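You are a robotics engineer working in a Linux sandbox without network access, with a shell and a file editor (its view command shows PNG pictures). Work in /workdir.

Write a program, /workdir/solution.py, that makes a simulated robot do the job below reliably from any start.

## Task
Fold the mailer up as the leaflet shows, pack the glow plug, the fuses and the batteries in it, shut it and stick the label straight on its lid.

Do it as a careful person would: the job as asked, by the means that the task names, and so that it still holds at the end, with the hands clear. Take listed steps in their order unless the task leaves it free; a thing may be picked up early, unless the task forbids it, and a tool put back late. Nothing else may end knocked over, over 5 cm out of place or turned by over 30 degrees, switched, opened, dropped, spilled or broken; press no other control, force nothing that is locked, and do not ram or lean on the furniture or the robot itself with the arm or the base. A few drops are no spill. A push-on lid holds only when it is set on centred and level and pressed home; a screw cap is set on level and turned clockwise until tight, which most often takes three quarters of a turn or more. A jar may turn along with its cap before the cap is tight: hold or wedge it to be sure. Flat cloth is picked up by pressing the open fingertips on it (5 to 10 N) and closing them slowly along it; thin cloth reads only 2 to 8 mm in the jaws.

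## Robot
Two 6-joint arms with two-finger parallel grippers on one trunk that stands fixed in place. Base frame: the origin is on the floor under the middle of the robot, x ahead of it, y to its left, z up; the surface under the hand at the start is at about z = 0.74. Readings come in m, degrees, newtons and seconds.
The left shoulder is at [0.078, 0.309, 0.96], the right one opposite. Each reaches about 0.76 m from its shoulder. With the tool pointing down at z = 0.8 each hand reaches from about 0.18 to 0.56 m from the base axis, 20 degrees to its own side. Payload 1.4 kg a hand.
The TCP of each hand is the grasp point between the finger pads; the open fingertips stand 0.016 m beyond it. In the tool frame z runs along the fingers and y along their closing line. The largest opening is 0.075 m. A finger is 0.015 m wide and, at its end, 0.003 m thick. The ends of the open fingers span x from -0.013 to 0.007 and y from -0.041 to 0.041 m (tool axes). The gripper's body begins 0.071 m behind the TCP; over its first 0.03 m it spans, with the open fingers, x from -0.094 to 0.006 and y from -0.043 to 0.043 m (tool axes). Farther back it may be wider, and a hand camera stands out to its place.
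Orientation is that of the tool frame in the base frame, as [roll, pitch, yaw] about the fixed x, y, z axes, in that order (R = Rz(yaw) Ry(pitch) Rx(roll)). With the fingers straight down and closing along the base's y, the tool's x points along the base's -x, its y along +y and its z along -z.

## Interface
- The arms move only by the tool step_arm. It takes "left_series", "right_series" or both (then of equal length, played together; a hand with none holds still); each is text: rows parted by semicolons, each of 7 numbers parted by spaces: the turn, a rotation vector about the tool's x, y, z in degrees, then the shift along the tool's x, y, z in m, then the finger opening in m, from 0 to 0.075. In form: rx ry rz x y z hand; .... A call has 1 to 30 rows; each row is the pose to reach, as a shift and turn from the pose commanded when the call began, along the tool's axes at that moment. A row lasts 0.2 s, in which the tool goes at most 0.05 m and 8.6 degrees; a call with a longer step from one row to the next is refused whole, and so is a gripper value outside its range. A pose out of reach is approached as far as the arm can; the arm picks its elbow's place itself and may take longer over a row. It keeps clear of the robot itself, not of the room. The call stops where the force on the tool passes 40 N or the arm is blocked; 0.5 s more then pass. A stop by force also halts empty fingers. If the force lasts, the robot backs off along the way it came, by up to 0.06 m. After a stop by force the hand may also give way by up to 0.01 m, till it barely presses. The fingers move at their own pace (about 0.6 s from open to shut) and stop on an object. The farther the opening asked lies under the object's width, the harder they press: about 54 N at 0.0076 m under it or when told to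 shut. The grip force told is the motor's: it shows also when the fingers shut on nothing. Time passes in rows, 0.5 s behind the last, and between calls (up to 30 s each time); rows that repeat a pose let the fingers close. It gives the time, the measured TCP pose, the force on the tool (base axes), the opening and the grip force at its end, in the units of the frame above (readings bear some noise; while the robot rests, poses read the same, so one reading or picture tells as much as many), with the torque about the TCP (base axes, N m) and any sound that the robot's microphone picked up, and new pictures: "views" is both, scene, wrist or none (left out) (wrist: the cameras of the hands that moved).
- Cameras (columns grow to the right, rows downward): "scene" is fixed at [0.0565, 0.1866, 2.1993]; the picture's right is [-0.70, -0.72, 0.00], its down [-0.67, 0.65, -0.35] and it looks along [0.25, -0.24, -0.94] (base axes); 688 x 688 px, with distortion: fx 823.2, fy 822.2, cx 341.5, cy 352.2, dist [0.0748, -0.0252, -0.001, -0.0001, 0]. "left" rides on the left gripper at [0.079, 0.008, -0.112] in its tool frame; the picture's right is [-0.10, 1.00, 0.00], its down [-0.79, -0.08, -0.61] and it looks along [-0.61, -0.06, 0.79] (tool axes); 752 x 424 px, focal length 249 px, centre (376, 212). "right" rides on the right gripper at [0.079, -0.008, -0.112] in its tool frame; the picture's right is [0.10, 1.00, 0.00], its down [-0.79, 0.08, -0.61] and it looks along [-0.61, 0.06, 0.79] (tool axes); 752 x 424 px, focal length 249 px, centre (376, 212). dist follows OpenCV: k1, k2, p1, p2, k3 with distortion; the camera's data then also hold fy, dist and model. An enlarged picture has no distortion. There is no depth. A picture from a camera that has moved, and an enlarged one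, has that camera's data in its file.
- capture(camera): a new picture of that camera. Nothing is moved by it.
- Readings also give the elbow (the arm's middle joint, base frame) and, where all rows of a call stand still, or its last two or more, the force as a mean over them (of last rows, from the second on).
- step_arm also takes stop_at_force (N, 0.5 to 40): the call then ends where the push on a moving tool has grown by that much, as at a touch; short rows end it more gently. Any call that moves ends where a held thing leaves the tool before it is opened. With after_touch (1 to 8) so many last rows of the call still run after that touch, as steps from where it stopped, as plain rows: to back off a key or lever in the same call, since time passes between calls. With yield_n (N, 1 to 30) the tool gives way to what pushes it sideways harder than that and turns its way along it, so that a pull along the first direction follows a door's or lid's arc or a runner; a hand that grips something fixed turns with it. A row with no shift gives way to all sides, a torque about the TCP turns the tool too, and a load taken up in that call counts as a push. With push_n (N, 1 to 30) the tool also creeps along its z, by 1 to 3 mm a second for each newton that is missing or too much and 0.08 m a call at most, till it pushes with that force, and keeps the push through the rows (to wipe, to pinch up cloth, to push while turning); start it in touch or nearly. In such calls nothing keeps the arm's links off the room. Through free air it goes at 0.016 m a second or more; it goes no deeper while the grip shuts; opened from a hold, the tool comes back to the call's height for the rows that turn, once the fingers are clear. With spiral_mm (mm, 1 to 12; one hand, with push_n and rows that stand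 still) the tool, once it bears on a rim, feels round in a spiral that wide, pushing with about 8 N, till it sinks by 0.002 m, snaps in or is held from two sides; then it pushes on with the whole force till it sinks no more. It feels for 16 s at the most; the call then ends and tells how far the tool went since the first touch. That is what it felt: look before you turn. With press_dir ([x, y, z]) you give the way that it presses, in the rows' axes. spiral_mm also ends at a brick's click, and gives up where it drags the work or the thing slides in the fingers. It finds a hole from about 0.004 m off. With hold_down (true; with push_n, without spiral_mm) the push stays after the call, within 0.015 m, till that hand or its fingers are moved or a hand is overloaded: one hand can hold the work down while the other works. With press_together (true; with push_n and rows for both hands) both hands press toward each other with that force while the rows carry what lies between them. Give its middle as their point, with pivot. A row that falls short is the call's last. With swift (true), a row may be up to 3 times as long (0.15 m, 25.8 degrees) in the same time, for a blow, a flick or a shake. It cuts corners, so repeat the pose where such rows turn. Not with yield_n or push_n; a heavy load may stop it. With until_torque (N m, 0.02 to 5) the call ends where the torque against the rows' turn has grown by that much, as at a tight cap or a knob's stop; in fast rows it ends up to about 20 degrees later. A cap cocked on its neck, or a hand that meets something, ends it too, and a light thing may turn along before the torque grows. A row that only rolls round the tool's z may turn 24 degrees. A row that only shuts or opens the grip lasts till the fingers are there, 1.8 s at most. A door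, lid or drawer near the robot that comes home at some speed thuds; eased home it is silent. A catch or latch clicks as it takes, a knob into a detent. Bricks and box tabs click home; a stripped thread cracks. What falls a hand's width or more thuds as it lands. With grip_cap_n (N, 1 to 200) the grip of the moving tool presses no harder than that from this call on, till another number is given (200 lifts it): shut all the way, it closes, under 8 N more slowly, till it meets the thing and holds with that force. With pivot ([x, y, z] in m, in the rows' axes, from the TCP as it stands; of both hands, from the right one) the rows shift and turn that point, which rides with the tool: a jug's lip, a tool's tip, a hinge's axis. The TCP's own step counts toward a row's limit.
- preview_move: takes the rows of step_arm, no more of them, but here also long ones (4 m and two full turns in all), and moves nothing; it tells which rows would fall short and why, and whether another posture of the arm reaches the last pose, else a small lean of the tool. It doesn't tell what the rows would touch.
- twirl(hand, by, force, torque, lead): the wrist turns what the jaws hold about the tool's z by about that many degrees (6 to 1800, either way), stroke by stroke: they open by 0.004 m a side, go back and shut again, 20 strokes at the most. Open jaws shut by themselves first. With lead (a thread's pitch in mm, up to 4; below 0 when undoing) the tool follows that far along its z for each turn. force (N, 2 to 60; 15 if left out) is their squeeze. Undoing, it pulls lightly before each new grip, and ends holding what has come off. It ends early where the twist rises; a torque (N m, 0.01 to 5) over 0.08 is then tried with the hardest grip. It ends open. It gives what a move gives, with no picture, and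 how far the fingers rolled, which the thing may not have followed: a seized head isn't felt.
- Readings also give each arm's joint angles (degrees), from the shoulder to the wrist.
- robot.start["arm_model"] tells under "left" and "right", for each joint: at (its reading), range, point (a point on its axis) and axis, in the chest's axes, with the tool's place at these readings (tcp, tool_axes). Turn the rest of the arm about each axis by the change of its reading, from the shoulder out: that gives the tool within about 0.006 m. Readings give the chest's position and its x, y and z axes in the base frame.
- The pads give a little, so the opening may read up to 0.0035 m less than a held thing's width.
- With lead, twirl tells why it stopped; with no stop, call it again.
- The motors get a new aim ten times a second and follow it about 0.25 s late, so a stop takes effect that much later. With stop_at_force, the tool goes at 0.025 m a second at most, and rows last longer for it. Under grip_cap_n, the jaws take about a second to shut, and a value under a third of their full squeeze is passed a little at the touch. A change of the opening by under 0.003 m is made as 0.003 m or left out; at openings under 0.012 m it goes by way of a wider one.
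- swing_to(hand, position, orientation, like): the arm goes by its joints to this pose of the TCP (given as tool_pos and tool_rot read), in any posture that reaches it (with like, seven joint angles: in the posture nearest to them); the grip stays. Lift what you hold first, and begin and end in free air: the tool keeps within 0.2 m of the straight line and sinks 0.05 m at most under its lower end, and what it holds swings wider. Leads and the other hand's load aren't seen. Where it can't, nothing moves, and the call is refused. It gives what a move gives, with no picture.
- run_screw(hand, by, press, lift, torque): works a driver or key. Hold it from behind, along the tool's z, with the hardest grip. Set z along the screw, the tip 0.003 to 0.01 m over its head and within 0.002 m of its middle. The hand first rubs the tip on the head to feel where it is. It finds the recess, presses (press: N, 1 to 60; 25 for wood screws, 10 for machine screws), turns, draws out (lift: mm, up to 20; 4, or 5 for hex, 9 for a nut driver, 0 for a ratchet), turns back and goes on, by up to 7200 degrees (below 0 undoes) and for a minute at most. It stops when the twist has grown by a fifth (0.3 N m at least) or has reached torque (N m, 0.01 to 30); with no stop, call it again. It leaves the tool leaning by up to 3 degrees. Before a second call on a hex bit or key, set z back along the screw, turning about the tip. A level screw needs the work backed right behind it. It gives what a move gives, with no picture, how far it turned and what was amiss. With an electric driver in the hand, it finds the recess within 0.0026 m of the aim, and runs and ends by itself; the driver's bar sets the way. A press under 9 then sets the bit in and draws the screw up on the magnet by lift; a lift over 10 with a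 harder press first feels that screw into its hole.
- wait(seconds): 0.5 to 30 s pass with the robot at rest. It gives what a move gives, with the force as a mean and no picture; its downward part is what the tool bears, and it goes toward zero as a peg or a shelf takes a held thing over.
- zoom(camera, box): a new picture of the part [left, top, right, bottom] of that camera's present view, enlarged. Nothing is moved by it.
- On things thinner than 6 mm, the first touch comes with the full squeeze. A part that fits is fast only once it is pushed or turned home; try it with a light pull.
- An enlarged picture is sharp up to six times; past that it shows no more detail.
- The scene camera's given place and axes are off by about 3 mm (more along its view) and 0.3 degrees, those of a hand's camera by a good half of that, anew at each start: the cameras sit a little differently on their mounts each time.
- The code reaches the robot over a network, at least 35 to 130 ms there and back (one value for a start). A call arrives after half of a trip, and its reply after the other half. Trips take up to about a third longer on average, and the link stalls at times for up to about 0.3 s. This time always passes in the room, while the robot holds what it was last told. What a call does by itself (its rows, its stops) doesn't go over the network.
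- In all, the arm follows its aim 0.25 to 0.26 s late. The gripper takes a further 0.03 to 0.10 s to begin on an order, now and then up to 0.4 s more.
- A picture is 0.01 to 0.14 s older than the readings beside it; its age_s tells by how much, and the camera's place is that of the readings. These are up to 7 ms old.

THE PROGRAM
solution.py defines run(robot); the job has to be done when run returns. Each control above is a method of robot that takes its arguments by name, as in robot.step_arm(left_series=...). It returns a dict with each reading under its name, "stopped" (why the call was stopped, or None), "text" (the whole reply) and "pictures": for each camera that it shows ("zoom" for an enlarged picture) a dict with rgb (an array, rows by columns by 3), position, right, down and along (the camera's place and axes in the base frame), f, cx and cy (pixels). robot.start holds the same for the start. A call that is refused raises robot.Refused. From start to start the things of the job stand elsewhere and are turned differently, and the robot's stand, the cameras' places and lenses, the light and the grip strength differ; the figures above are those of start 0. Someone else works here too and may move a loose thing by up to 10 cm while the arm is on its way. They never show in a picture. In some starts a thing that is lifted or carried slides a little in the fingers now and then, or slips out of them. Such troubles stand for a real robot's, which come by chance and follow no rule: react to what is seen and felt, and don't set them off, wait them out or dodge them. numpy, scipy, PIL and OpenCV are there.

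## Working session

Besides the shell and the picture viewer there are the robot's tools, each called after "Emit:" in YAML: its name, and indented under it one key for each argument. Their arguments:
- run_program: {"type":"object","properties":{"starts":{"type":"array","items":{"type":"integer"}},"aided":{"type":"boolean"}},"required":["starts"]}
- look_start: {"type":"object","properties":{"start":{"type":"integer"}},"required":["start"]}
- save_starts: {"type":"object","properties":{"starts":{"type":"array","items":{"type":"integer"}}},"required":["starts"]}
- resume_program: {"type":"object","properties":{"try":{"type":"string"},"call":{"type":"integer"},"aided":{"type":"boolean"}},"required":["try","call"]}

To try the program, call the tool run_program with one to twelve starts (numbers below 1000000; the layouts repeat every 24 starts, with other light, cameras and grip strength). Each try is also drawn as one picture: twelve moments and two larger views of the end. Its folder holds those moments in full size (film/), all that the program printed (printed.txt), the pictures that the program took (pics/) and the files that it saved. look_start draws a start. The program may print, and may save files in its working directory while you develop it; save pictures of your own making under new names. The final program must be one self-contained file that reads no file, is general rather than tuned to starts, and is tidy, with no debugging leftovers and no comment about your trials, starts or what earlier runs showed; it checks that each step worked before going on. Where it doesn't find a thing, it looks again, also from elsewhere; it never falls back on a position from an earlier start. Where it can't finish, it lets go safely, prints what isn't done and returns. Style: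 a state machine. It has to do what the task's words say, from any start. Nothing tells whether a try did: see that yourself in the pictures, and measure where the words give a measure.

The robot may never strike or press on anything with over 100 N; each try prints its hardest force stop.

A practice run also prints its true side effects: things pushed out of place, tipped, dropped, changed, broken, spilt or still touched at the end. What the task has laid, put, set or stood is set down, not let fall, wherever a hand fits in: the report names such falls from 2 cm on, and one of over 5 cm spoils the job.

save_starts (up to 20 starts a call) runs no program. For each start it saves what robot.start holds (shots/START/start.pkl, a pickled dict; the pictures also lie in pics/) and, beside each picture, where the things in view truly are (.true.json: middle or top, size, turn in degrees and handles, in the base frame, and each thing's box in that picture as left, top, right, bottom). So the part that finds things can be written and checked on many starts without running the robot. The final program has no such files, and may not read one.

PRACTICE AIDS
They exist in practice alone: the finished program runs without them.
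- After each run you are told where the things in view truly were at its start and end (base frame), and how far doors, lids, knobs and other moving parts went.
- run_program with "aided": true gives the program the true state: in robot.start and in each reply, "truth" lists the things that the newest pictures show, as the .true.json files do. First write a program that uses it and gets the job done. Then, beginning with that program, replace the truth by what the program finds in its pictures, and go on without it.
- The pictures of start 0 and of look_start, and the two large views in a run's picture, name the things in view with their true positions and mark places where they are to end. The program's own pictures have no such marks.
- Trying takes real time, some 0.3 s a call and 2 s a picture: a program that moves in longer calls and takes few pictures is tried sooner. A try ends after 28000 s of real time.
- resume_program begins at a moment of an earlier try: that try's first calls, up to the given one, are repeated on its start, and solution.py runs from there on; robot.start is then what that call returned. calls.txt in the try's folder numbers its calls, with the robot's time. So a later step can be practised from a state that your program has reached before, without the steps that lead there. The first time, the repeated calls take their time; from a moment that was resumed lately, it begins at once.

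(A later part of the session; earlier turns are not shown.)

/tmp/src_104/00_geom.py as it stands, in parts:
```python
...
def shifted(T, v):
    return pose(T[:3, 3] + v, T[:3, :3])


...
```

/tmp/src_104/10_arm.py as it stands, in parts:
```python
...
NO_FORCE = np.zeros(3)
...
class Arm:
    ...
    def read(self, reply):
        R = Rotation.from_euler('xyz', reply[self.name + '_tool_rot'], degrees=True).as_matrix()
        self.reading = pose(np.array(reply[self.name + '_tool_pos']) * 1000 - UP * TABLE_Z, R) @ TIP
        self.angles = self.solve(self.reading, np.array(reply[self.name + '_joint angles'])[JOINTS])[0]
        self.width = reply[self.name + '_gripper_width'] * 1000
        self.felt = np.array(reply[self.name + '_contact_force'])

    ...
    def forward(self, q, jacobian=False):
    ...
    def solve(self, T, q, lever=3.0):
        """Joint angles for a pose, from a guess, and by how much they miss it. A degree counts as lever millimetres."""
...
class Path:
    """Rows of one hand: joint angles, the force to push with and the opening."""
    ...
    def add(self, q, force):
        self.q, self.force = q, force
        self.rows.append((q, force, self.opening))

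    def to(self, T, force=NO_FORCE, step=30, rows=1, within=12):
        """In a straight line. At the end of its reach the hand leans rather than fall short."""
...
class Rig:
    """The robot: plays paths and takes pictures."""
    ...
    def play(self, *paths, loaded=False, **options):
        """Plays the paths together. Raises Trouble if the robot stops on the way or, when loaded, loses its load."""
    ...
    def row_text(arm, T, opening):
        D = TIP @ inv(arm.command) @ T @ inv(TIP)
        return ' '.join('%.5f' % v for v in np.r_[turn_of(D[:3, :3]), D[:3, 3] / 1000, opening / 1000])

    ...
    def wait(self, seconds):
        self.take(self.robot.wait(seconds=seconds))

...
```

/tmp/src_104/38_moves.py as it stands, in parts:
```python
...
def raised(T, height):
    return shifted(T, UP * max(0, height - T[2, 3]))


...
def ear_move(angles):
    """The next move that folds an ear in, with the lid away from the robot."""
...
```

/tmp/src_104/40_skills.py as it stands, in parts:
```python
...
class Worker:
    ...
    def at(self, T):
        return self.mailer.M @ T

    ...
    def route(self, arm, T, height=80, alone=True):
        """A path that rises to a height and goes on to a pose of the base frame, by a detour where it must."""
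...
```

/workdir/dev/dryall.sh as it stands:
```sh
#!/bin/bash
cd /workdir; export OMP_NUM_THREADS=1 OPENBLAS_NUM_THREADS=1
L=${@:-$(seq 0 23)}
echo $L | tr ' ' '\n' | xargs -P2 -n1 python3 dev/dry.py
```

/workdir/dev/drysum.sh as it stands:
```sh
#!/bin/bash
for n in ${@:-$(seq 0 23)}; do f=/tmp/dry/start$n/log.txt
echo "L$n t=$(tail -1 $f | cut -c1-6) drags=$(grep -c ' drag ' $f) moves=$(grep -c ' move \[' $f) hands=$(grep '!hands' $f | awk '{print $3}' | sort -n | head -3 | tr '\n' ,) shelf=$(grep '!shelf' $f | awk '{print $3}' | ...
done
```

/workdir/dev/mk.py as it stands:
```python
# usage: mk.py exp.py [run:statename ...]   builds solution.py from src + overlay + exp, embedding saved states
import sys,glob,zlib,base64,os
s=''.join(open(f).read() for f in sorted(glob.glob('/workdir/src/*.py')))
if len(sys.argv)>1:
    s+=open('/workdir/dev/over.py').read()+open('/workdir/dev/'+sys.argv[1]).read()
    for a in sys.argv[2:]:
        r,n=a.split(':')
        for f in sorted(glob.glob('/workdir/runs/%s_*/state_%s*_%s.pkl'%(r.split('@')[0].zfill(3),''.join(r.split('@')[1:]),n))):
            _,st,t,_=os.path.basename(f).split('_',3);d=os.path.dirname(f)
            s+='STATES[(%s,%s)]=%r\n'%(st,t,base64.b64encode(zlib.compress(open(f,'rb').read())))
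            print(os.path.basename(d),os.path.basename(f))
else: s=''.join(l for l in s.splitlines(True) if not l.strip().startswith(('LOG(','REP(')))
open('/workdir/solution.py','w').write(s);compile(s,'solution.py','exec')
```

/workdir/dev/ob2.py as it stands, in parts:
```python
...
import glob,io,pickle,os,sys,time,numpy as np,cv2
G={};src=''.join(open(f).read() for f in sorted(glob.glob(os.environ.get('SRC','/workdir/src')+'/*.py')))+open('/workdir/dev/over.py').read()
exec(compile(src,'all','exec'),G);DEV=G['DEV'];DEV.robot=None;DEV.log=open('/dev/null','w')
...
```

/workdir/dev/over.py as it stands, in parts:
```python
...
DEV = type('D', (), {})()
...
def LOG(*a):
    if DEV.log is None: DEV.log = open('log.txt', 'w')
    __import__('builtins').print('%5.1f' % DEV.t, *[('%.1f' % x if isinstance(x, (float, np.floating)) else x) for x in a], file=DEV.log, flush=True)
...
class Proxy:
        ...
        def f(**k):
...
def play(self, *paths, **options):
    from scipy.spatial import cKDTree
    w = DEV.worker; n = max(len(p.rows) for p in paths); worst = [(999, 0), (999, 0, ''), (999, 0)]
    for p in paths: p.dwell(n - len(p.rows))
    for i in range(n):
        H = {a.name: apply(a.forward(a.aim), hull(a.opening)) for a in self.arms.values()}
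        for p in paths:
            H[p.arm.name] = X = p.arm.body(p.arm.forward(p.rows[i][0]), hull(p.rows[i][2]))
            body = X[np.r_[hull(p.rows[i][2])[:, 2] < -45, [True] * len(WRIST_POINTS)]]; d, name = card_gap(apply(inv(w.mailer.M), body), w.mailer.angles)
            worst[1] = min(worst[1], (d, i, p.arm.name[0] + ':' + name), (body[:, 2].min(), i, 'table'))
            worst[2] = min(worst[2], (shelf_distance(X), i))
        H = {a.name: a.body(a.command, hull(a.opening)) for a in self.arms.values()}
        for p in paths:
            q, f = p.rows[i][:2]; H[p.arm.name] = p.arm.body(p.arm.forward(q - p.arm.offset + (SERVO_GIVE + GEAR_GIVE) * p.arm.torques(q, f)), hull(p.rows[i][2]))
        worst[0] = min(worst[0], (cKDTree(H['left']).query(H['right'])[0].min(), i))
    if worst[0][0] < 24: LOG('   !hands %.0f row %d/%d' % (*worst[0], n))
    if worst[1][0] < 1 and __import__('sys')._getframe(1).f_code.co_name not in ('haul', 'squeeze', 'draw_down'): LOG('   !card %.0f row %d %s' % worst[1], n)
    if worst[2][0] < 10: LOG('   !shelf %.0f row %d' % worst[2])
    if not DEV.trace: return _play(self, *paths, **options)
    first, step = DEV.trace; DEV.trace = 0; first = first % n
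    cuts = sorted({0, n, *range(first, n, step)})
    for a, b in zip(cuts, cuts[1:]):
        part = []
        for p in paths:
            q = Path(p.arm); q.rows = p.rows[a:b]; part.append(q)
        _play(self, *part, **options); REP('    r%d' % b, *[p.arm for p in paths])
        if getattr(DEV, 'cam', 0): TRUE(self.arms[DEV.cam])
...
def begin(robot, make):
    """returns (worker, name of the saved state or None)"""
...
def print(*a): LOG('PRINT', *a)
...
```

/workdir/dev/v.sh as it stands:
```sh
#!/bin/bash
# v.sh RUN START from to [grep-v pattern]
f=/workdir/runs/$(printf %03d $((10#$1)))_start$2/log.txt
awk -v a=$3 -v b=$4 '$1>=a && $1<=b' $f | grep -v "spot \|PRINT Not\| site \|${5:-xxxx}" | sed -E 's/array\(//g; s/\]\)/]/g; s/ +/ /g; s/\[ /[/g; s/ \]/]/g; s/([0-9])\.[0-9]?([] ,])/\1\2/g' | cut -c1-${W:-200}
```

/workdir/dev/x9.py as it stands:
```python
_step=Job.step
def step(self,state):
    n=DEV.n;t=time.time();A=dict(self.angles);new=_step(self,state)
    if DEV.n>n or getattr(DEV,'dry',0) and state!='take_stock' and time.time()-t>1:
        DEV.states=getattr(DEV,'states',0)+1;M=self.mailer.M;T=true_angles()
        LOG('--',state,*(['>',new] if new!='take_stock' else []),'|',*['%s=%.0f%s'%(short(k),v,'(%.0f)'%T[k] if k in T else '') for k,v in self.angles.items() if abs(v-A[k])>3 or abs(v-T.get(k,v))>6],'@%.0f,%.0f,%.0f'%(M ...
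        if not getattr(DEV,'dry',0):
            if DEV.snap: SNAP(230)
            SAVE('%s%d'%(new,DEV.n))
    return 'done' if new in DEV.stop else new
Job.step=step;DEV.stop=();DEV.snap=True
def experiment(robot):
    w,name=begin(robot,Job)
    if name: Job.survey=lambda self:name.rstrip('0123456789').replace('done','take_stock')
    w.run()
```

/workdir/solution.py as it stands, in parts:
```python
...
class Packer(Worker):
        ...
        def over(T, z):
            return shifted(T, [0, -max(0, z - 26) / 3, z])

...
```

```bash
cd /workdir; grep -v KEYS runs/105_start107/log.txt | cut -c1-220; ls runs/105_start107/pics
```

```text
610.8 resumed (107, 6087) take_stock444
612.5 r0 cmd [ 16.3  23.7 111.6  16.   79.7  14.6] read [ 16.3  22.1 113.5  14.1  80.7  15.5] felt [-4.6  1.1 -0.4] elbow [ 174.9  267.  1205.1] j 0.0
613.7 r3 cmd [ 3.3 37.  91.4 39.8 62.4 -0.8] read [ 3.7 35.5 93.4 35.8 64.9  1.4] felt [-3.8 -0.5 -0.6] elbow [ 233.1  289.  1174.9] j 0.0
615.0 r6 cmd [ -9.6  50.3  71.2  63.5  45.1 -16.3] read [ -9.4  48.7  73.3  59.7  47.8 -14. ] felt [-4.9 -0.6 -0.4] elbow [ 274.9  336.1 1134.1] j 0.0
616.3 r9 cmd [ -7.7  65.4  46.1  72.6  44.9 -13.7] read [ -8.2  64.3  47.8  71.3  46.  -14.6] felt [-6.8 -1.2 -0.3] elbow [ 316.   337.2 1074. ] j 0.0
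617.3 r12 cmd [ -7.1  75.5  29.4  78.6  44.8 -12.8] read [ -7.5  73.5  31.5  72.8  45.9 -13.6] felt [-7.9 -2.5 -0.7] elbow [ 331.1  336.  1035. ] j 0.0
618.9 wait cmd [ -7.1  75.5  29.3  78.6  44.8 -12.8] read [ -7.5  74.2  30.3  68.2  45.8 -13.6] felt [-9.  -3.4 -1.4] elbow [ 331.9  335.9 1031.9] j 0.0
620.4 wait cmd [ -7.1  75.5  29.3  78.6  44.8 -12.8] read [ -7.5  74.3  34.3  68.3  45.8 -13.6] felt [-27.5  -6.9  -3. ] elbow [ 331.9  335.9 1031.9] j 0.0
622.0 wait cmd [ -7.1  75.5  29.3  78.6  44.8 -12.8] read [ -7.5  74.3  34.3  68.3  45.8 -13.5] felt [-27.9  -7.1  -3. ] elbow [ 331.9  335.9 1031.9] j 0.0
623.6 wait cmd [ -7.1  75.5  29.3  78.6  44.8 -12.8] read [ -7.5  74.2  34.4  68.2  45.8 -13.5] felt [-28.   -7.7  -2.7] elbow [ 331.9  335.9 1031.9] j 0.0
625.1 wait cmd [ -7.1  75.5  29.3  78.6  44.8 -12.8] read [ -7.5  74.2  34.5  68.2  45.8 -13.5] felt [-27.8  -6.4  -1.8] elbow [ 331.9  335.9 1031.9] j 0.0
493_zoom.json
493_zoom.png
504_zoom.json
504_zoom.png
506_right.json
506_right.png
```

```bash
cd /workdir; python3 -c "
from PIL import Image
a=Image.open('runs/105_start107/pics/504_zoom.png');b=Image.open('runs/105_start107/pics/506_right.png');print(a.size,b.size)
c=Image.new('RGB',(a.width+b.width,max(a.height,b.height)));c.paste(a,(0,0));c.paste(b,(a.width,0));c.save('dev/a.png')"
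```

```text
(688, 688) (752, 424)
```

View /workdir/dev/a.png

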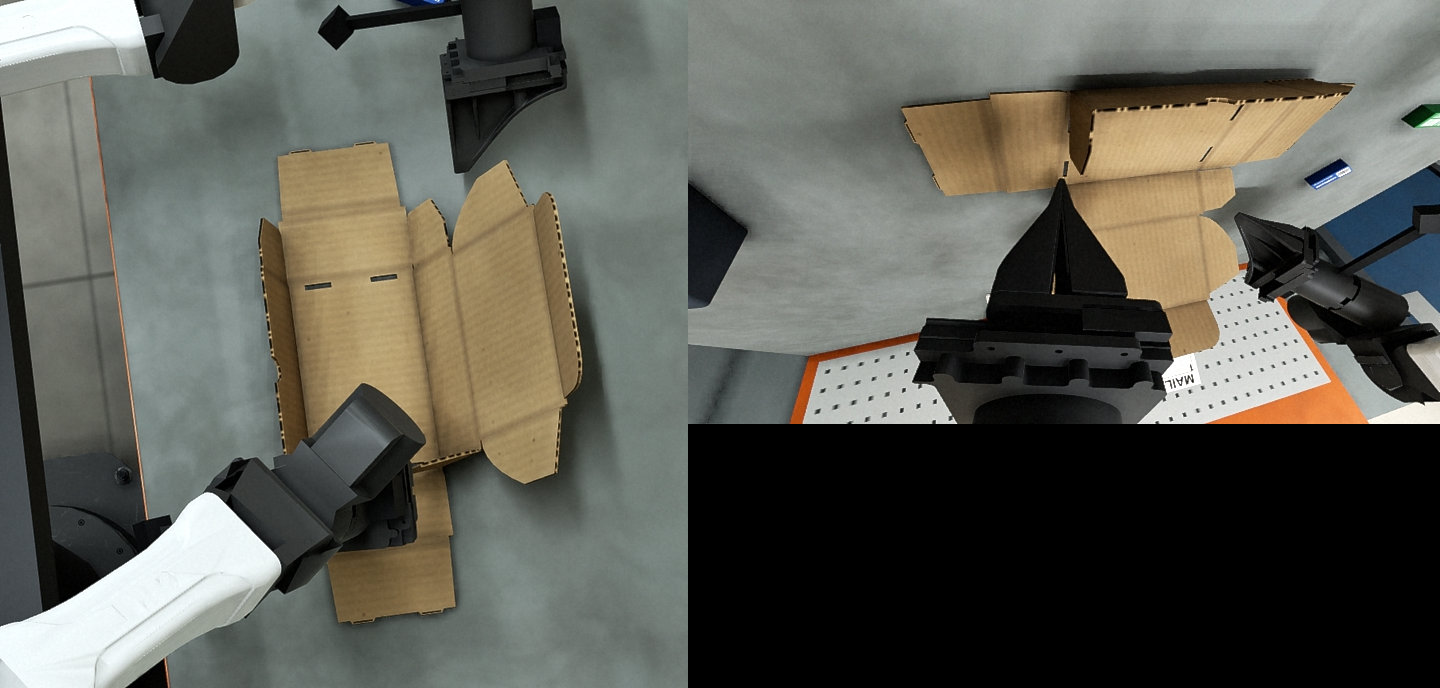

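```bash
cd /workdir; ls runs/105_start107/ runs/105_start107/film runs/104_start107/pics | head -40; python3 -c "
from PIL import Image
import glob
a=Image.open(sorted(glob.glob('runs/105_start107/film/*'))[-1]);b=Image.open('runs/105_start107/pics/506_right.png').crop((500,150,752,424)).resize((756,822));print(a.size,b.size)
c=Image.new('RGB',(a.width+b.width,max(a.height,b.height)));c.paste(a,(0,0));c.paste(b,(a.width,0));c.save('dev/a.png')"
```

```text
runs/104_start107/pics:
000_left.json
000_left.png
000_right.json
000_right.png
000_scene.json
000_scene.png
008_left.json
008_left.png
009_right.json
009_right.png
010_zoom.json
010_zoom.png
011_scene.json
011_scene.png
015_zoom.json
015_zoom.png
022_left.json
022_left.png
040_left.json
040_left.png
041_zoom.json
041_zoom.png
048_left.json
048_left.png
067_left.json
067_left.png
068_zoom.json
068_zoom.png
074_left.json
074_left.png
087_left.json
087_left.png
088_zoom.json
088_zoom.png
094_left.json
094_left.png
095_right.json
095_right.png
1014_left.json
(640, 400) (756, 822)
```

View /workdir/runs/105_start107/film.png

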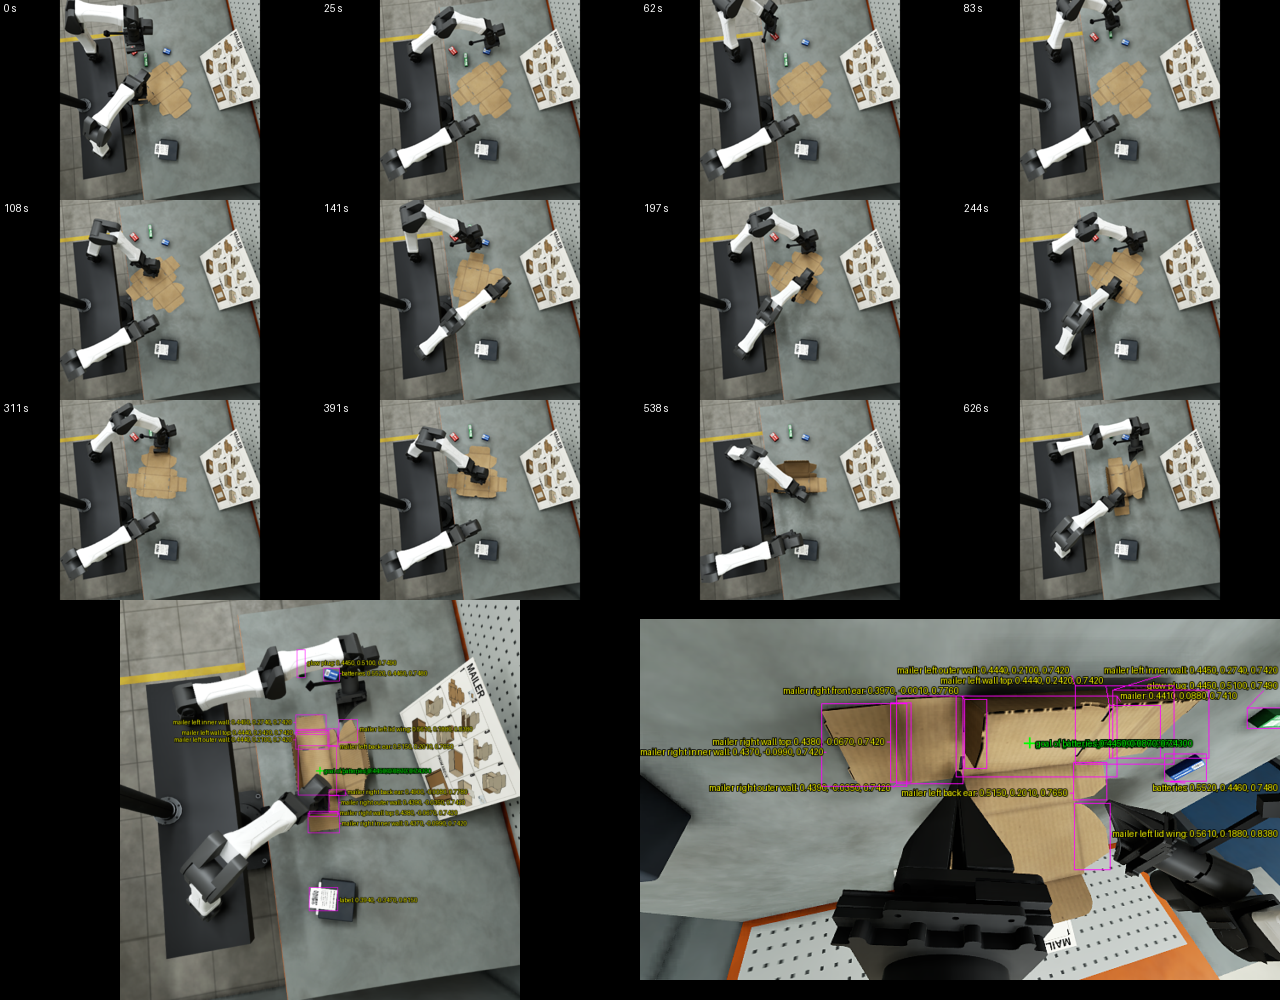

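```bash
cd /workdir; cat > dev/x13.py <<'E'
def experiment(robot):
    w,name=begin(robot,Job); DEV.alltext=1
    m=ear_move(w.angles); a=w.left
    T=w.at(raised(m.above,80))
    def rep(t): LOG(t,'cmd',a.solve(a.command,a.angles)[0],'read',a.angles,'felt',a.felt)
    w.rig.play(w.route(a,shifted(T,[-40,0,10]))); w.rig.wait(2); rep('near')
    def probe(tag,T):
        q=a.solve(T,a.aim)[0]; C=a.forward(q-a.offset)
        r=robot.preview_move(left_series=Rig.row_text(a,C,0)); LOG(tag,q-a.offset,r['text'][:300].replace('\n',' / '))
    probe('goal',T)
    for dx in (-30,-20,-10,-5,0):
        w.rig.play(Path(a).to(shifted(T,[dx,0,10]),rows=2)); w.rig.wait(3); rep('dx%d'%dx)
    for d in (3,6):
        q=a.aim.copy(); q[3]+=3; p=Path(a); p.add(q,NO_FORCE); w.rig.play(p); w.rig.wait(3); rep('pitch+%d'%d)
    w.rig.play(Path(a).to(shifted(T,[-40,0,10]),rows=3)); w.rig.wait(3); rep('back')
    for d in range(3):
        q=a.aim.copy(); q[3]+=3; p=Path(a); p.add(q,NO_FORCE); w.rig.play(p); w.rig.wait(3); rep('pitch+')
E
python3 dev/mk.py x13.py 104@107:take_stock444
```

```text
104_start107 state_107_6087_take_stock444.pkl
```

Emit:
resume_program:
  try: "104_start107"
  call: 444
  aided: true

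```text
start 107: the program ran to its end; ended at 664 s after 25 calls; force stops 1, the hardest at 40 N; side effects: none; picture: runs/106_start107/film.png
truly, at the start (base frame, m): mailer middle [0.456, 0.106, 0.741], turned -151.0 degrees; glow plug middle [0.379, 0.293, 0.749], turned 85.0 degrees; mailer inside top [0.458, 0.103, 0.743], turned -151.0 degrees; fuses middle [0.295, 0.378, 0.748], turned 121.0 degrees; batteries middle [0.543, 0.336, 0.748], turned 151.0 degrees; label middle [0.394, -0.347, 0.815], turned -105.0 degrees; mailer right inner wall middle [0.293, 0.016, 0.741], turned to 0.0 degrees (shut 90.0, open 0.0); mailer right wall top middle [0.321, 0.032, 0.741], turned to 0.0 degrees (shut 90.0, open 0.0); mailer right outer wall middle [0.349, 0.047, 0.741], turned to -0.0 degrees (shut 90.0, open 0.0); mailer right back ear middle [0.396, -0.023, 0.741], turned to 0.0 degrees (shut 90.0, open 0.0); mailer right front ear middle [0.315, 0.125, 0.741], turned to -0.0 degrees (shut 90.0, open 0.0); mailer right lid wing middle [0.448, -0.093, 0.741], turned to 0.0 degrees (shut 90.0, open 0.0); mailer front wall middle [0.415, 0.181, 0.741], turned to 0.0 degrees (shut 90.0, open 0.0); mailer back wall middle [0.498, 0.031, 0.741], turned to -0.0 degrees (shut 90.0, open 0.0); mailer lid middle [0.538, -0.042, 0.741], turned to -0.0 degrees (shut 90.0, open 0.0); mailer left front ear middle [0.516, 0.235, 0.741], turned to -0.0 degrees (shut 90.0, open 0.0)
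truly, at the end (base frame, m): mailer middle [0.441, 0.088, 0.741], turned -91.0 degrees; glow plug middle [0.445, 0.51, 0.749], turned 86.0 degrees; mailer inside top [0.445, 0.087, 0.743], turned -91.0 degrees; fuses middle [0.319, 0.484, 0.748], turned 123.0 degrees; batteries middle [0.552, 0.446, 0.748], turned 151.0 degrees; label middle [0.394, -0.347, 0.815], turned -105.0 degrees; mailer left back ear middle [0.515, 0.201, 0.765], turned to -0.3 degrees (shut 90.0, open 0.0); mailer right front ear middle [0.397, -0.001, 0.776], turned to 90.0 degrees (shut 90.0, open 0.0); mailer left wall top middle [0.444, 0.242, 0.742], turned to -0.1 degrees (shut 90.0, open 0.0); mailer left inner wall middle [0.445, 0.274, 0.742], turned to 0.1 degrees (shut 90.0, open 0.0); mailer left outer wall middle [0.444, 0.21, 0.742], turned to 0.0 degrees (shut 90.0, open 0.0); mailer left lid wing middle [0.561, 0.188, 0.838], turned to 0.1 degrees (shut 90.0, open 0.0); mailer right outer wall middle [0.439, -0.035, 0.742], turned to 0.0 degrees (shut 90.0, open 0.0); mailer right wall top middle [0.438, -0.067, 0.742], turned to 0.1 degrees (shut 90.0, open 0.0); mailer right back ear middle [0.49, -0.008, 0.778], turned to 79.7 degrees (shut 90.0, open 0.0); mailer left front ear middle [0.377, 0.204, 0.767], turned to -0.5 degrees (shut 90.0, open 0.0)
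truly, parts that move: mailer right inner wall turns from 90 (shut) to 0 (open) degrees: 0 at the start, 0 to 0 on the way, 0 at the end; mailer right wall top turns from 90 (shut) to 0 (open) degrees: 0 at the start, 0 to 0.1 on the way, 0.1 at the end; mailer right outer wall turns from 90 (shut) to 0 (open) degrees: -0 at the start, -0 to -0 on the way, 0 at the end; mailer right back ear turns from 90 (shut) to 0 (open) degrees: 0 at the start, 0 to 79.7 on the way, 79.7 at the end; mailer right front ear turns from 90 (shut) to 0 (open) degrees: -0 at the start, -0 to 90 on the way, 90 at the end; mailer right lid wing turns from 90 (shut) to 0 (open) degrees: 0 at the start, 0 to 0 on the way, 0 at the end; mailer front wall turns from 90 (shut) to 0 (open) degrees: 0 at the start, 0 to 70.2 on the way, 70.2 at the end; mailer back wall turns from 90 (shut) to 0 (open) degrees: -0 at the start, -0 to 57.7 on the way, 57.7 at the end
```

```bash
cd /workdir; grep -v KEYS runs/106_start107/log.txt | cut -c1-420
```

```text
610.8 resumed (107, 6087) take_stock444
616.1 near cmd [ -8.9  59.3  58.9  66.   44.9 -15.3] read [ -9.1  58.2  59.6  65.6  45.9 -14.7] felt [-5.7 -2.6 -0.2]
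616.1 goal [ -7.6  74.5  30.2  78.   45.4 -13.5] every row is in reach
620.7 dx-30 cmd [ -7.7  62.2  53.4  68.5  44.9 -13.6] read [ -8.1  61.1  54.   68.   45.6 -14.4] felt [-7.2 -1.5  1.4]
625.3 dx-20 cmd [ -7.5  65.5  46.9  71.4  44.8 -13.3] read [ -8.   64.1  48.1  70.7  45.6 -14.1] felt [-6.9 -0.8  0.8]
629.9 dx-10 cmd [ -7.3  69.5  39.   75.1  44.8 -13. ] read [ -7.8  68.2  40.2  73.9  45.6 -13.9] felt [-6.7 -0.7 -0.2]
634.4 dx-5 cmd [ -7.2  72.   34.   77.5  44.8 -12.9] read [ -7.7  71.   34.6  71.3  45.5 -13.8] felt [-7.4 -2.3 -0.2]
636.9 STOPPED stopped (left hand): the force on the tool passed its limit at 40 N (the readings are from after the stop); the commanded pose is now the measured one
636.9 dx0 cmd [ -7.1  75.3  27.5  80.7  44.8 -12.8] read [ -7.7  75.8  34.8  69.   45.5 -13.6] felt [ 6.4  2.  -1.3]
641.2 pitch+3 cmd [ -7.1  75.3  27.5  83.7  44.8 -12.8] read [ -7.7  75.2  35.8  69.7  45.5 -13.7] felt [5.8 1.1 0.1]
645.6 pitch+6 cmd [ -7.1  75.3  27.5  86.7  44.8 -12.8] read [ -7.7  75.   36.6  72.4  45.6 -13.7] felt [ 1.7 -0.8 -0.1]
650.5 back cmd [ -8.9  57.2  60.5  64.8  46.2 -15.3] read [ -9.1  60.1  64.8  53.2  46.1 -15.7] felt [ 4.7  0.3 -1.5]
654.9 pitch+ cmd [ -8.9  57.2  60.5  69.1  46.2 -15.3] read [ -9.1  60.   65.   56.3  46.2 -15.8] felt [ 4.9  0.3 -1.8]
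659.3 pitch+ cmd [ -8.9  57.2  60.5  72.1  46.2 -15.3] read [ -9.1  59.8  65.2  59.5  46.2 -15.7] felt [ 1.7 -0.4 -0.3]
663.6 pitch+ cmd [ -8.9  57.2  60.5  75.1  46.2 -15.3] read [ -9.2  59.9  65.1  62.3  46.2 -15.8] felt [ 4.   0.7 -0.9]
```

```bash
cd /workdir; python3 - <<'E'
p='dev/over.py';s=open(p).read()
s=s.replace("    if worst[2][0] < 10:","    e = min((r[0][2] - p.arm.offset[2], p.arm.name[0]) for p in paths for r in p.rows)\n    if e[0] < 39: LOG('   !elbow %.0f %s' % e, '/'.join([f.name for f in traceback.extract_stack() if f.name in dir(Job)][2:]))\n    if worst[2][0] < 10:")
open(p,'w').write(s)
E
time dev/dryall.sh >/dev/null 2>&1; dev/drysum.sh; cat /tmp/dry/start*/log.txt | grep '!elbow' | awk '{k=$4" "$5; n[k]++; if(!(k in m)||$3<m[k])m[k]=$3} END{for(k in n)print m[k],n[k],k}' | sort -n
```

```text
L0 t=  0.0  drags=0 moves=0 hands= shelf=   0.0 TRACE [('run', 2832), ('experiment', 2839), ('route', 1465)] Trouble: the left hand cannot reach its place
L1 t=  0.0  drags=0 moves=0 hands= shelf=   0.0 TRACE [('run', 2832), ('experiment', 2839), ('route', 1465)] Trouble: the left hand cannot reach its place
L2 t=  0.0  drags=0 moves=0 hands= shelf=   0.0 TRACE [('run', 2832), ('experiment', 2839), ('route', 1465)] Trouble: the left hand cannot reach its place
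L3 t=  0.0  drags=0 moves=0 hands= shelf=   0.0 TRACE [('run', 2832), ('experiment', 2839), ('route', 1465)] Trouble: the left hand cannot reach its place
L4 t=  0.0  drags=0 moves=0 hands= shelf=   0.0 TRACE [('run', 2832), ('experiment', 2839), ('route', 1465)] Trouble: the left hand cannot reach its place
L5 t=  0.0  drags=0 moves=0 hands= shelf=   0.0 TRACE [('run', 2832), ('experiment', 2839), ('route', 1465)] Trouble: the left hand cannot reach its place
L6 t=  0.0  drags=0 moves=0 hands= shelf=   0.0 TRACE [('run', 2832), ('experiment', 2839), ('route', 1465)] Trouble: the left hand cannot reach its place
L7 t=  0.0  drags=0 moves=0 hands= shelf=   0.0 TRACE [('run', 2832), ('experiment', 2839), ('route', 1465)] Trouble: the left hand cannot reach its place
L8 t=  0.0  drags=0 moves=0 hands= shelf=   0.0 TRACE [('run', 2832), ('experiment', 2839), ('route', 1465)] Trouble: the left hand cannot reach its place
L9 t=  0.0  drags=0 moves=0 hands= shelf=   0.0 TRACE [('run', 2832), ('experiment', 2839), ('route', 1465)] Trouble: the left hand cannot reach its place
L10 t=  0.0  drags=0 moves=0 hands= shelf=   0.0 TRACE [('run', 2832), ('experiment', 2839), ('route', 1465)] Trouble: the left hand cannot reach its place
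L11 t=  0.0  drags=0 moves=0 hands= shelf=   0.0 TRACE [('run', 2832), ('experiment', 2839), ('route', 1465)] Trouble: the left hand cannot reach its place
L12 t=  0.0  drags=0 moves=0 hands= shelf=   0.0 TRACE [('run', 2832), ('experiment', 2839), ('route', 1465)] Trouble: the left hand cannot reach its place
L13 t=  0.0  drags=0 moves=0 hands= shelf=   0.0 TRACE [('run', 2832), ('experiment', 2839), ('route', 1465)] Trouble: the left hand cannot reach its place
L14 t=  0.0  drags=0 moves=0 hands= shelf=   0.0 TRACE [('run', 2832), ('experiment', 2839), ('route', 1465)] Trouble: the left hand cannot reach its place
L15 t=  0.0  drags=0 moves=0 hands= shelf=   0.0 TRACE [('run', 2832), ('experiment', 2839), ('route', 1465)] Trouble: the left hand cannot reach its place
L16 t=  0.0  drags=0 moves=0 hands= shelf=   0.0 TRACE [('run', 2832), ('experiment', 2839), ('route', 1465)] Trouble: the left hand cannot reach its place
L17 t=  0.0  drags=0 moves=0 hands= shelf=   0.0 TRACE [('run', 2832), ('experiment', 2839), ('route', 1465)] Trouble: the left hand cannot reach its place
L18 t=  0.0  drags=0 moves=0 hands= shelf=   0.0 TRACE [('run', 2832), ('experiment', 2839), ('route', 1465)] Trouble: the left hand cannot reach its place
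L19 t=  0.0  drags=0 moves=0 hands= shelf=   0.0 TRACE [('run', 2832), ('experiment', 2839), ('route', 1465)] Trouble: the left hand cannot reach its place
L20 t=  0.0  drags=0 moves=0 hands= shelf=   0.0 TRACE [('run', 2832), ('experiment', 2839), ('route', 1465)] Trouble: the left hand cannot reach its place
L21 t=  0.0  drags=0 moves=0 hands= shelf=   0.0 TRACE [('run', 2832), ('experiment', 2839), ('route', 1465)] Trouble: the left hand cannot reach its place
L22 t=  0.0  drags=0 moves=0 hands= shelf=   0.0 TRACE [('run', 2832), ('experiment', 2839), ('route', 1465)] Trouble: the left hand cannot reach its place
L23 t=  0.0  drags=0 moves=0 hands= shelf=   0.0 TRACE [('run', 2832), ('experiment', 2839), ('route', 1465)] Trouble: the left hand cannot reach its place
real	0m7.821s
user	0m14.182s
sys	0m0.964s
```

```bash
cd /workdir; cat > dev/elb.sh <<'E'
#!/bin/bash
cat "$@" | grep '!elbow' | awk '{k=$4" "$5; n[k]++; if(!(k in m)||$3<m[k])m[k]=$3} END{for(k in n)print m[k],n[k],k}' | sort -n
E
chmod +x dev/elb.sh; python3 dev/mk.py x9.py; time dev/dryall.sh >/dev/null 2>&1; dev/drysum.sh | grep -e TROUBLE -e TRACE; dev/elb.sh /tmp/dry/start*/log.txt
```

```text
Still running in the background as job /tmp/bash_jobs.1000/f14d67de9eb3 (pid 12774).
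```

```bash
cd /workdir; cat src/45_goods.py; W=150 dev/v.sh 104 102 1184 1300
```

```text
# ---------------------------------------------------------------- handling the cartons and the label

GENTLE = 12     # the grip on a carton
OVERVIEW = pose([0, -25, 95], attitude(180, (180, 12), (-90, 16)))
PLACES_TO_SEARCH = [(470, 300), (290, 230), (290, 470), (480, 500), (660, 380), (620, 140)]      # on a hand's own side


def peeling(style):
    """The poses, in the label's frame, from which a hand looks at it twice, in which it takes it, and that peel it off."""
    camera, lean, tilt = style
    G = pose([0, -29, 0], attitude(camera, (0, lean), (-90, tilt)))
    looks = [shifted(G, UP * up - G[:3, 2] * back) for back, up in ((60, 25), (35, 5))]
    return looks + [shifted(G, v) for v in ([0, 0, 0], [0, 0, 15], [0, -8, 35], [0, -33, 60], [0, -53, 90])]


def laying(style):
    """The poses that lay the label on the lid, far end first."""
    return [pose([10, 44 - 71 * cos(slope), LID + 1 + 71 * sin(slope)], attitude(style[0], (0, style[1]), (-90, tilt)))
            for slope, tilt in ((49, 45), (35, 48), (20, 50), (4, 52))]


def on_label(x, y):
    return standing(attitude(180, (180, 50)), x, y, LID)


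BESIDE_LABEL = standing(leaning(25, 30, 1), 70, 0, LID)


class Packer(Worker):
    """Handles the cartons, with the left hand, and the label, with the right one. Their poses are in the base frame."""

    def __init__(self, robot):
        super().__init__(robot)
        self.load = None        # the carton in the left hand, and the pose in which it was taken

    def spot(self, thing, picture):
        """Notes where a picture just taken shows a thing, and tells whether it does."""
        C = self.mailer.camera(picture)
        T = thing.sight(picture, C)
        LOG('  spot', thing.name, picture.camera, None if T is None else (T[:3, 3], round(bearing(T[:3, 0]))))
        if T is None or not (180 < T[0, 3] < 850 and abs(T[1, 3]) < 680) or picture.camera != 'scene' and gap(C, T)[0] > 600:
            return False
        thing.T = T @ flat_pose(0, 0, 180) if thing is not self.label and thing.T is not None and T[:3, 0] @ thing.T[:3, 0] < 0 else T
        return True

    def viewpoint(self, arm, place):
        """A free pose from which a hand's camera has this place in the middle of its view, or None."""
        home = bearing(arm.points[0] - place)
        for lean, camera in product((0, 15, 30, 45), (0, 50, -50)):
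            R = attitude(home + camera, (home, lean))
            T = pose(place - R[:, 2] * 180, R)
            if arm.posture(T) is not None and self.clearance(arm, [T]) > 25:
                return T
        return None

    def find(self, *things):
        """Seeks things from where the cameras are, then over where they were last seen, then all over the table."""
        for camera in ('scene',) + HANDS if things else ():
            picture = self.rig.picture(camera)
            things = [thing for thing in things if not self.spot(thing, picture)]
            if not things:
                return
        for thing in things:
            arm = self.right if thing is self.label else self.left
            places = [] if thing.T is None else [thing.T[:3, 3]]
            for place in places + [np.array([x, y * arm.side, thing.height]) for x, y in PLACES_TO_SEARCH]:
                if (T := self.viewpoint(arm, place)) is not None:
                    self.go((arm, T), height=120)
                    if any(self.spot(thing, self.rig.picture(camera)) for camera in (arm.name, 'scene')):
                        break
            else:
                raise Trouble('the %s cannot be found' % thing.name)

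    def close_in(self, arm, thing, T, opening, height=100):
        """Takes a hand to a pose near a thing and looks at it from there. Tells whether it lies where it was thought to."""
        before = thing.T
        self.go((arm, T), height=height)
        self.rig.play(Path(arm).grip(opening).dwell(3 if opening else 1))
        if not self.spot(thing, self.rig.picture(arm.name)):
            self.rig.play(self.up(arm, height))
            self.find(thing)
            return False
        return gap(before, thing.T)[0] < 35 and gap(before, thing.T)[1] < 15

    def dragging(self, carton, way):
        """The poses in which shut fingers can drag a carton along a way, or None."""
        arm = self.left
        home = bearing(arm.points[0] - way[0][:3, 3])
        for lean in (15, 0, 30, 42, 54):
            for camera in (0, 50, -50, 95, -95):
                R = attitude(home + camera, (home, lean))
                poses = [standing(R, *T[:2, 3], carton.size[2]) for T in way]
                keys = [raised(poses[0], 80), *poses[::3], poses[-1], raised(poses[-1], 80)]
                if (all(arm.posture(T) is not None and shelf_distance(arm.body(T)) > 30 for T in keys)
                        and self.clearance(arm, keys, UPPER_POINTS, carton) > 14):
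                    return poses
        return None

    def drag(self, carton, poses):
        """Slides a carton over the table with a fingertip that passes these poses."""
        arm, before = self.left, carton.T
        if not self.close_in(arm, carton, raised(poses[0], 75), 0):
            return
        poses = [shifted(T, (carton.T - before)[:3, 3] * [1, 1, 0]) for T in poses]
        self.land((arm, poses))
        start = arm.true_pose()
        self.haul((arm, poses), down=DRAG)
        carton.T = shifted(carton.T, (arm.true_pose() - start)[:3, 3] * [1, 1, 0])
        LOG('dragged', carton.T[:3, 3], arm.true_pose()[2, 3])
        self.lift_off(arm)
        if not self.spot(carton, self.rig.picture(arm.name)):
            self.find(carton)

    def carton_grasp(self, carton, T):
        """The best grasp, in its own frame, on a carton that has this pose; or None if there is none."""
        arm, found = self.left, []
        fingers = np.vstack([finger_points(carton.size[1] + 22)[::3], HAND_POINTS])
        for lean in carton.leans:
            for camera in (0, 180):
                G = standing(attitude(camera, (camera, lean)), 0, 0, 4 - carton.height)
                poses = [shifted(T @ G, UP * z) for z in (0, 40, 90)]
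                if all(arm.posture(step) is not None for step in poses):
                    found.append((min(self.clearance(arm, poses, fingers, carton), 14), -len(found), G))
        return max(found)[2] if found and max(found)[0] > 6 else None

    def pick(self, carton, G):
        arm, width = self.left, carton.size[1]
        if not self.close_in(arm, carton, shifted(carton.T @ G, UP * 70), width + 24):
            return
        T = carton.T @ G
        for z in (22, 0):
            self.rig.play(Path(arm).to(shifted(T, UP * z), rows=3))
            self.rig.settle(arm, shifted(T, UP * z), 2)
        self.rig.play(Path(arm).grip(0).dwell(6), grip_cap_n=GENTLE)
        LOG('gripped', carton.name, arm.width, apply(inv(carton.T), arm.true_pose()[:3, 3]))
        if abs(arm.width - width + 1) > 5:
            raise Trouble('the %s was missed' % carton.name)
        arm.shape = np.vstack([HAND_POINTS, apply(inv(G), carton.corners)])
        self.load, carton.T = (carton, T), None

    def unload(self, T):
        """Lowers the carton in the hand the last of the way to a pose, and opens the fingers."""
        arm, (carton, _) = self.left, self.load
        self.rig.play(Path(arm).to(T, step=8).by(NO_FORCE, force=-UP * 1.5).dwell(), loaded=True)
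        REP('set', arm)
        self.rig.play(Path(arm).to(arm.true_pose()).grip(carton.size[1] + 7).dwell(2))
        self.load, arm.shape = None, HAND_POINTS

    def set_in(self):
        """Sets the carton in the hand down at its place in the mailer."""
        arm, (carton, _) = self.left, self.load
        upper = np.vstack([finger_points(carton.size[1] + 6)[400:], UPPER_POINTS])

        def over(T, z):
            return shifted(T, [0, -max(0, z - 26) / 3, z])

        berths = [shifted(T, UP * (CARD + 1 - (arm.shape @ T[2, :3]).min())) for T in carton.berths()]
        T = max(berths, key=lambda T: min(7, self.clearance(arm, [self.at(over(T, z)) for z in range(0, 81, 10)], upper)))
        self.approach(90, (arm, over(T, 80)), loaded=True)
        for z in (62, 26):
            self.rig.play(Path(arm).to(self.at(over(T, z)), step=12), loaded=True)
            self.rig.settle(arm, self.at(over(T, z)), 2.5, 2)
        self.unload(self.at(T))
        self.rig.play(Path(arm).to(self.at(over(T, 26)), step=13).to(self.at(over(T, 85))))

    def inspect(self):
        """Looks into the mailer, notes which cartons are in it, and tells the pose of the front one if it shows well."""
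        self.approach(0, (self.left, OVERVIEW))
        picture = self.rig.picture('left')
        C = inv(self.mailer.M) @ self.mailer.camera(picture)
        for carton in self.cartons:
            carton.packed = carton.shows_inside(picture, C)
        T = self.cartons[0].sight(picture, pose(-UP * CARD) @ C)
        LOG('inside', [carton.packed for carton in self.cartons], None if T is None else (T[:3, 3], bearing(T[:3, 0])))
        return T

    def nudge(self, T):
        """Pushes the carton that has this pose in the mailer towards the front wall."""
        arm, x, y = self.left, np.clip(T[0, 3], -15, 15), min(T[1, 3] + 21, 22)
        behind = standing(attitude(180, (180, 12), (-90, np.interp(y, [0, 18], [20, 28]))), x, y, CARD + 4)
        pushed = standing(attitude(180, (180, 12), (-90, 13)), x, -15, CARD + 4)
        self.rig.play(Path(arm).to(self.at(shifted(behind, [0, -14, 70]))).to(self.at(shifted(behind, UP * 28)), step=14))
        self.rig.settle(arm, self.at(shifted(behind, UP * 28)), 2)
        self.rig.play(Path(arm).to(self.at(behind), step=8).dwell().to(self.at(pushed), step=6))
        self.rig.settle(arm, self.at(pushed), 3, 2)
        REP('pushed', arm)
        self.rig.play(Path(arm).by(self.way([0, 7, 0])).by(UP * 25).to(self.at(OVERVIEW)))

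    def peel(self, style):
        """Takes the label by its free end and peels it off the feeder. Tells whether it is in the fingers."""
        arm, label, poses = self.right, self.label, peeling(style)
        if not self.close_in(arm, label, label.T @ poses[0], 44, 150):
            return False
        self.rig.play(Path(arm).to(label.T @ poses[1], rows=3))
        self.spot(label, self.rig.picture(arm.name))
        G = label.T @ poses[2]
        astride = shifted(G, -5 * G[:3, 1] * np.sign(G[2, 1]))
        self.rig.play(Path(arm).to(astride, step=12))
        self.rig.settle(arm, astride, 2)
        self.rig.play(Path(arm).to(G).grip(0).dwell(3), grip_cap_n=200)
        path = Path(arm)
        for T in poses[3:]:
            path.to(label.T @ T, step=8)
        self.rig.play(path)
        LOG('peeled', arm.width)
        picture = self.rig.picture(arm.name)
        return label.sight(picture, self.mailer.camera(picture)) is None

    def lay(self, style):
        """Lays the label in the fingers on the lid, and lets it go while the other hand holds it down."""
        arm, holder, poses = self.right, self.left, laying(style)
        self.rig.play(self.up(arm, 160))
        self.approach(0, (arm, shifted(poses[0], UP * 45)), (holder, shifted(on_label(-100, 45), UP * 60)))
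        self.rig.play(Path(arm).to(self.at(shifted(poses[0], UP * 8)), rows=3))
        self.rig.settle(arm, self.at(shifted(poses[0], UP * 8)))
        for T in poses:
            self.rig.play(Path(arm).to(self.at(T), step=6))
        REP('laid', arm)
        self.rig.play(Path(holder).to(self.at(shifted(on_label(8, 34), UP * 25))))
        self.hold(holder, on_label(8, 34), 6)
        across = arm.true_pose()[:3, 1]
        path = Path(arm).grip(16).by(8 * across * np.sign(across[2]), rows=2).dwell(2)
        self.rig.play(path.by(self.way([0, -30, 0]), step=6).by(self.way([30, -20, 40])))

    def smooth(self):
        """Strokes the label down from end to end, while the other hand holds the mailer."""
        arm, holder = self.left, self.right
        self.rig.play(self.up(arm, 85))
        self.approach(85, (arm, on_label(10, 38)), (holder, BESIDE_LABEL))
        self.hold(holder, BESIDE_LABEL, 16)
        self.hold(arm, on_label(10, 40), 7)
        self.rig.play(Path(arm).to(self.at(on_label(10, -38)), self.way([0, -6, -6]), step=10))
        REP('wiped', arm)
        self.withdraw(120, arm, holder)

    def label_on_lid(self):
        """The label's pose in the mailer's frame as the cameras show it on the lid, or None."""
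        for camera in HANDS + ('scene',):
            picture = self.rig.picture(camera)
            T = Label(LID, on_feeder=False).sight(picture, inv(self.mailer.M) @ self.mailer.camera(picture))
            LOG('  on lid', camera, None if T is None else (T[:3, 3], bearing(T[:3, 0])))
            if T is not None and np.linalg.norm(T[:2, 3]) < 90:
                return T
        return None
1184 see78 lr ok 673/20 d3,-1,-0 li=93() Rto=88(79) Rin=92(100) Lto=88(92) Lin=92(87)
1184 -- shut_lid | li=93 fl=90 Rto=88(79) Rin=92(100) @433,-4,-89 @438,-3,-89 t0 c810
1184 label plan (np.float64(24.0), (0, 20, 33))
1214 peeled 0.0
1215 -- peel_label | Rto=88(79) Rin=92(100) @433,-4,-89 @438,-3,-89 t0 c831
1222 see79 lr ok 410/47 d-3,-1,-0 fl=82(88) Rto=88(79) Lto=88(92) Lin=92(87)
1238 laid r [10 -28 65] aim [10 -26 66] F [-0 0 2] | fr=89 ba=91 li=92 fl=88 RF=90 Rou=90 Rto=79 Rin=100 Rwi=91 Lto=92 @438,-3,-89 t0
1243 hold l [12 29 63] aim [8 34 65] F [-0 -0 5] | fr=89 ba=91 li=92 fl=88 RF=90 Rto=79 Rin=100 Rwi=91 Lto=92 Lwi=100 @438,-3,-89 t0
1246 -- lay_label | fl=82(88) Rto=88(79) Rin=92(100) @430,-4,-89 @438,-3,-89 t0 c854
1254 see80 lr ok 354/27 d1,-3,0 fl=82(88) Rto=88(79) Rin=92(100) Lto=88(92)
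1258 hold r [73 -6 59] aim [70 0 64] F [1 -1 17] | fr=89 ba=91 li=92 fl=88 RF=90 Rou=90 Rto=79 Rin=100 Rwi=91 Lto=92 @438,-3,-89 t0
1262 hold l [11 40 64] aim [10 40 65] F [0 -0 6] | ba=91 li=92 fl=88 RF=90 Rou=90 Rto=79 Rin=100 Rwi=91 Lto=92 Lwi=100 @438,-3,-89 t0
1264 wiped l [12 -54 60] aim [10 -38 65] F [0 5 5] | fr=88 li=92 fl=88 RF=90 Rou=90 Rto=79 Rin=100 Rwi=91 LF=90 Lwi=100 @438,-3,-89 t0
1268 see81 lr ok 318/22 d2,3,-0 fl=82(88) Rto=88(79) Rin=92(100) Lto=88(92)
1268 on lid left ([301, 2, 66], np.float64(-6.7072477575741924))
1268 on lid right None
1268 on lid scene None
1268 -- smooth_label | Rto=88(79) Rin=92(100) @433,-4,-89 @440,-3,-90 t0 c873
1273 see82 lr ok 359/41 d1,0,0 fl=83(88) Rto=88(79) Rin=92(100) Lto=88(92) Lin=92(87)
1278 hold r [70 -8 59] aim [70 0 64] F [2 -1 15] | fr=89 ba=91 li=92 fl=88 RF=90 Rou=90 Rto=79 Rin=100 Rwi=91 Lou=90 Lto=92 Lin=87 Lwi=100 @440,-3,-90
1281 hold l [11 38 62] aim [10 40 65] F [-0 0 6] | fr=89 ba=91 li=92 fl=88 RF=90 Rou=90 Rto=79 Rin=100 Rwi=91 Lou=90 Lto=92 Lin=87 Lwi=100 @440,-3,-90
1284 wiped l [9 -63 53] aim [10 -38 65] F [1 5 3] | fr=88 ba=91 li=92 fl=88 RF=90 Rou=90 Rto=79 Rin=100 Rwi=91 Lou=90 Lto=92 Lin=87 Lwi=100 @440,-3,-9
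1287 see83 lr ok 319/19 d-0,-1,-0 fl=83(88) Rto=88(79) Rin=92(100) Lto=88(92) Lin=92(87)
1287 on lid left ([304, 2, 66], np.float64(-8.067611306434223))
1287 on lid right None
1287 on lid scene None
1287 -- smooth_label | Rto=88(79) Rin=92(100) @433,-4,-89 c892
1287 PRINT Stopped: smoothing the label: it is not seen to lie straight on the lid
```

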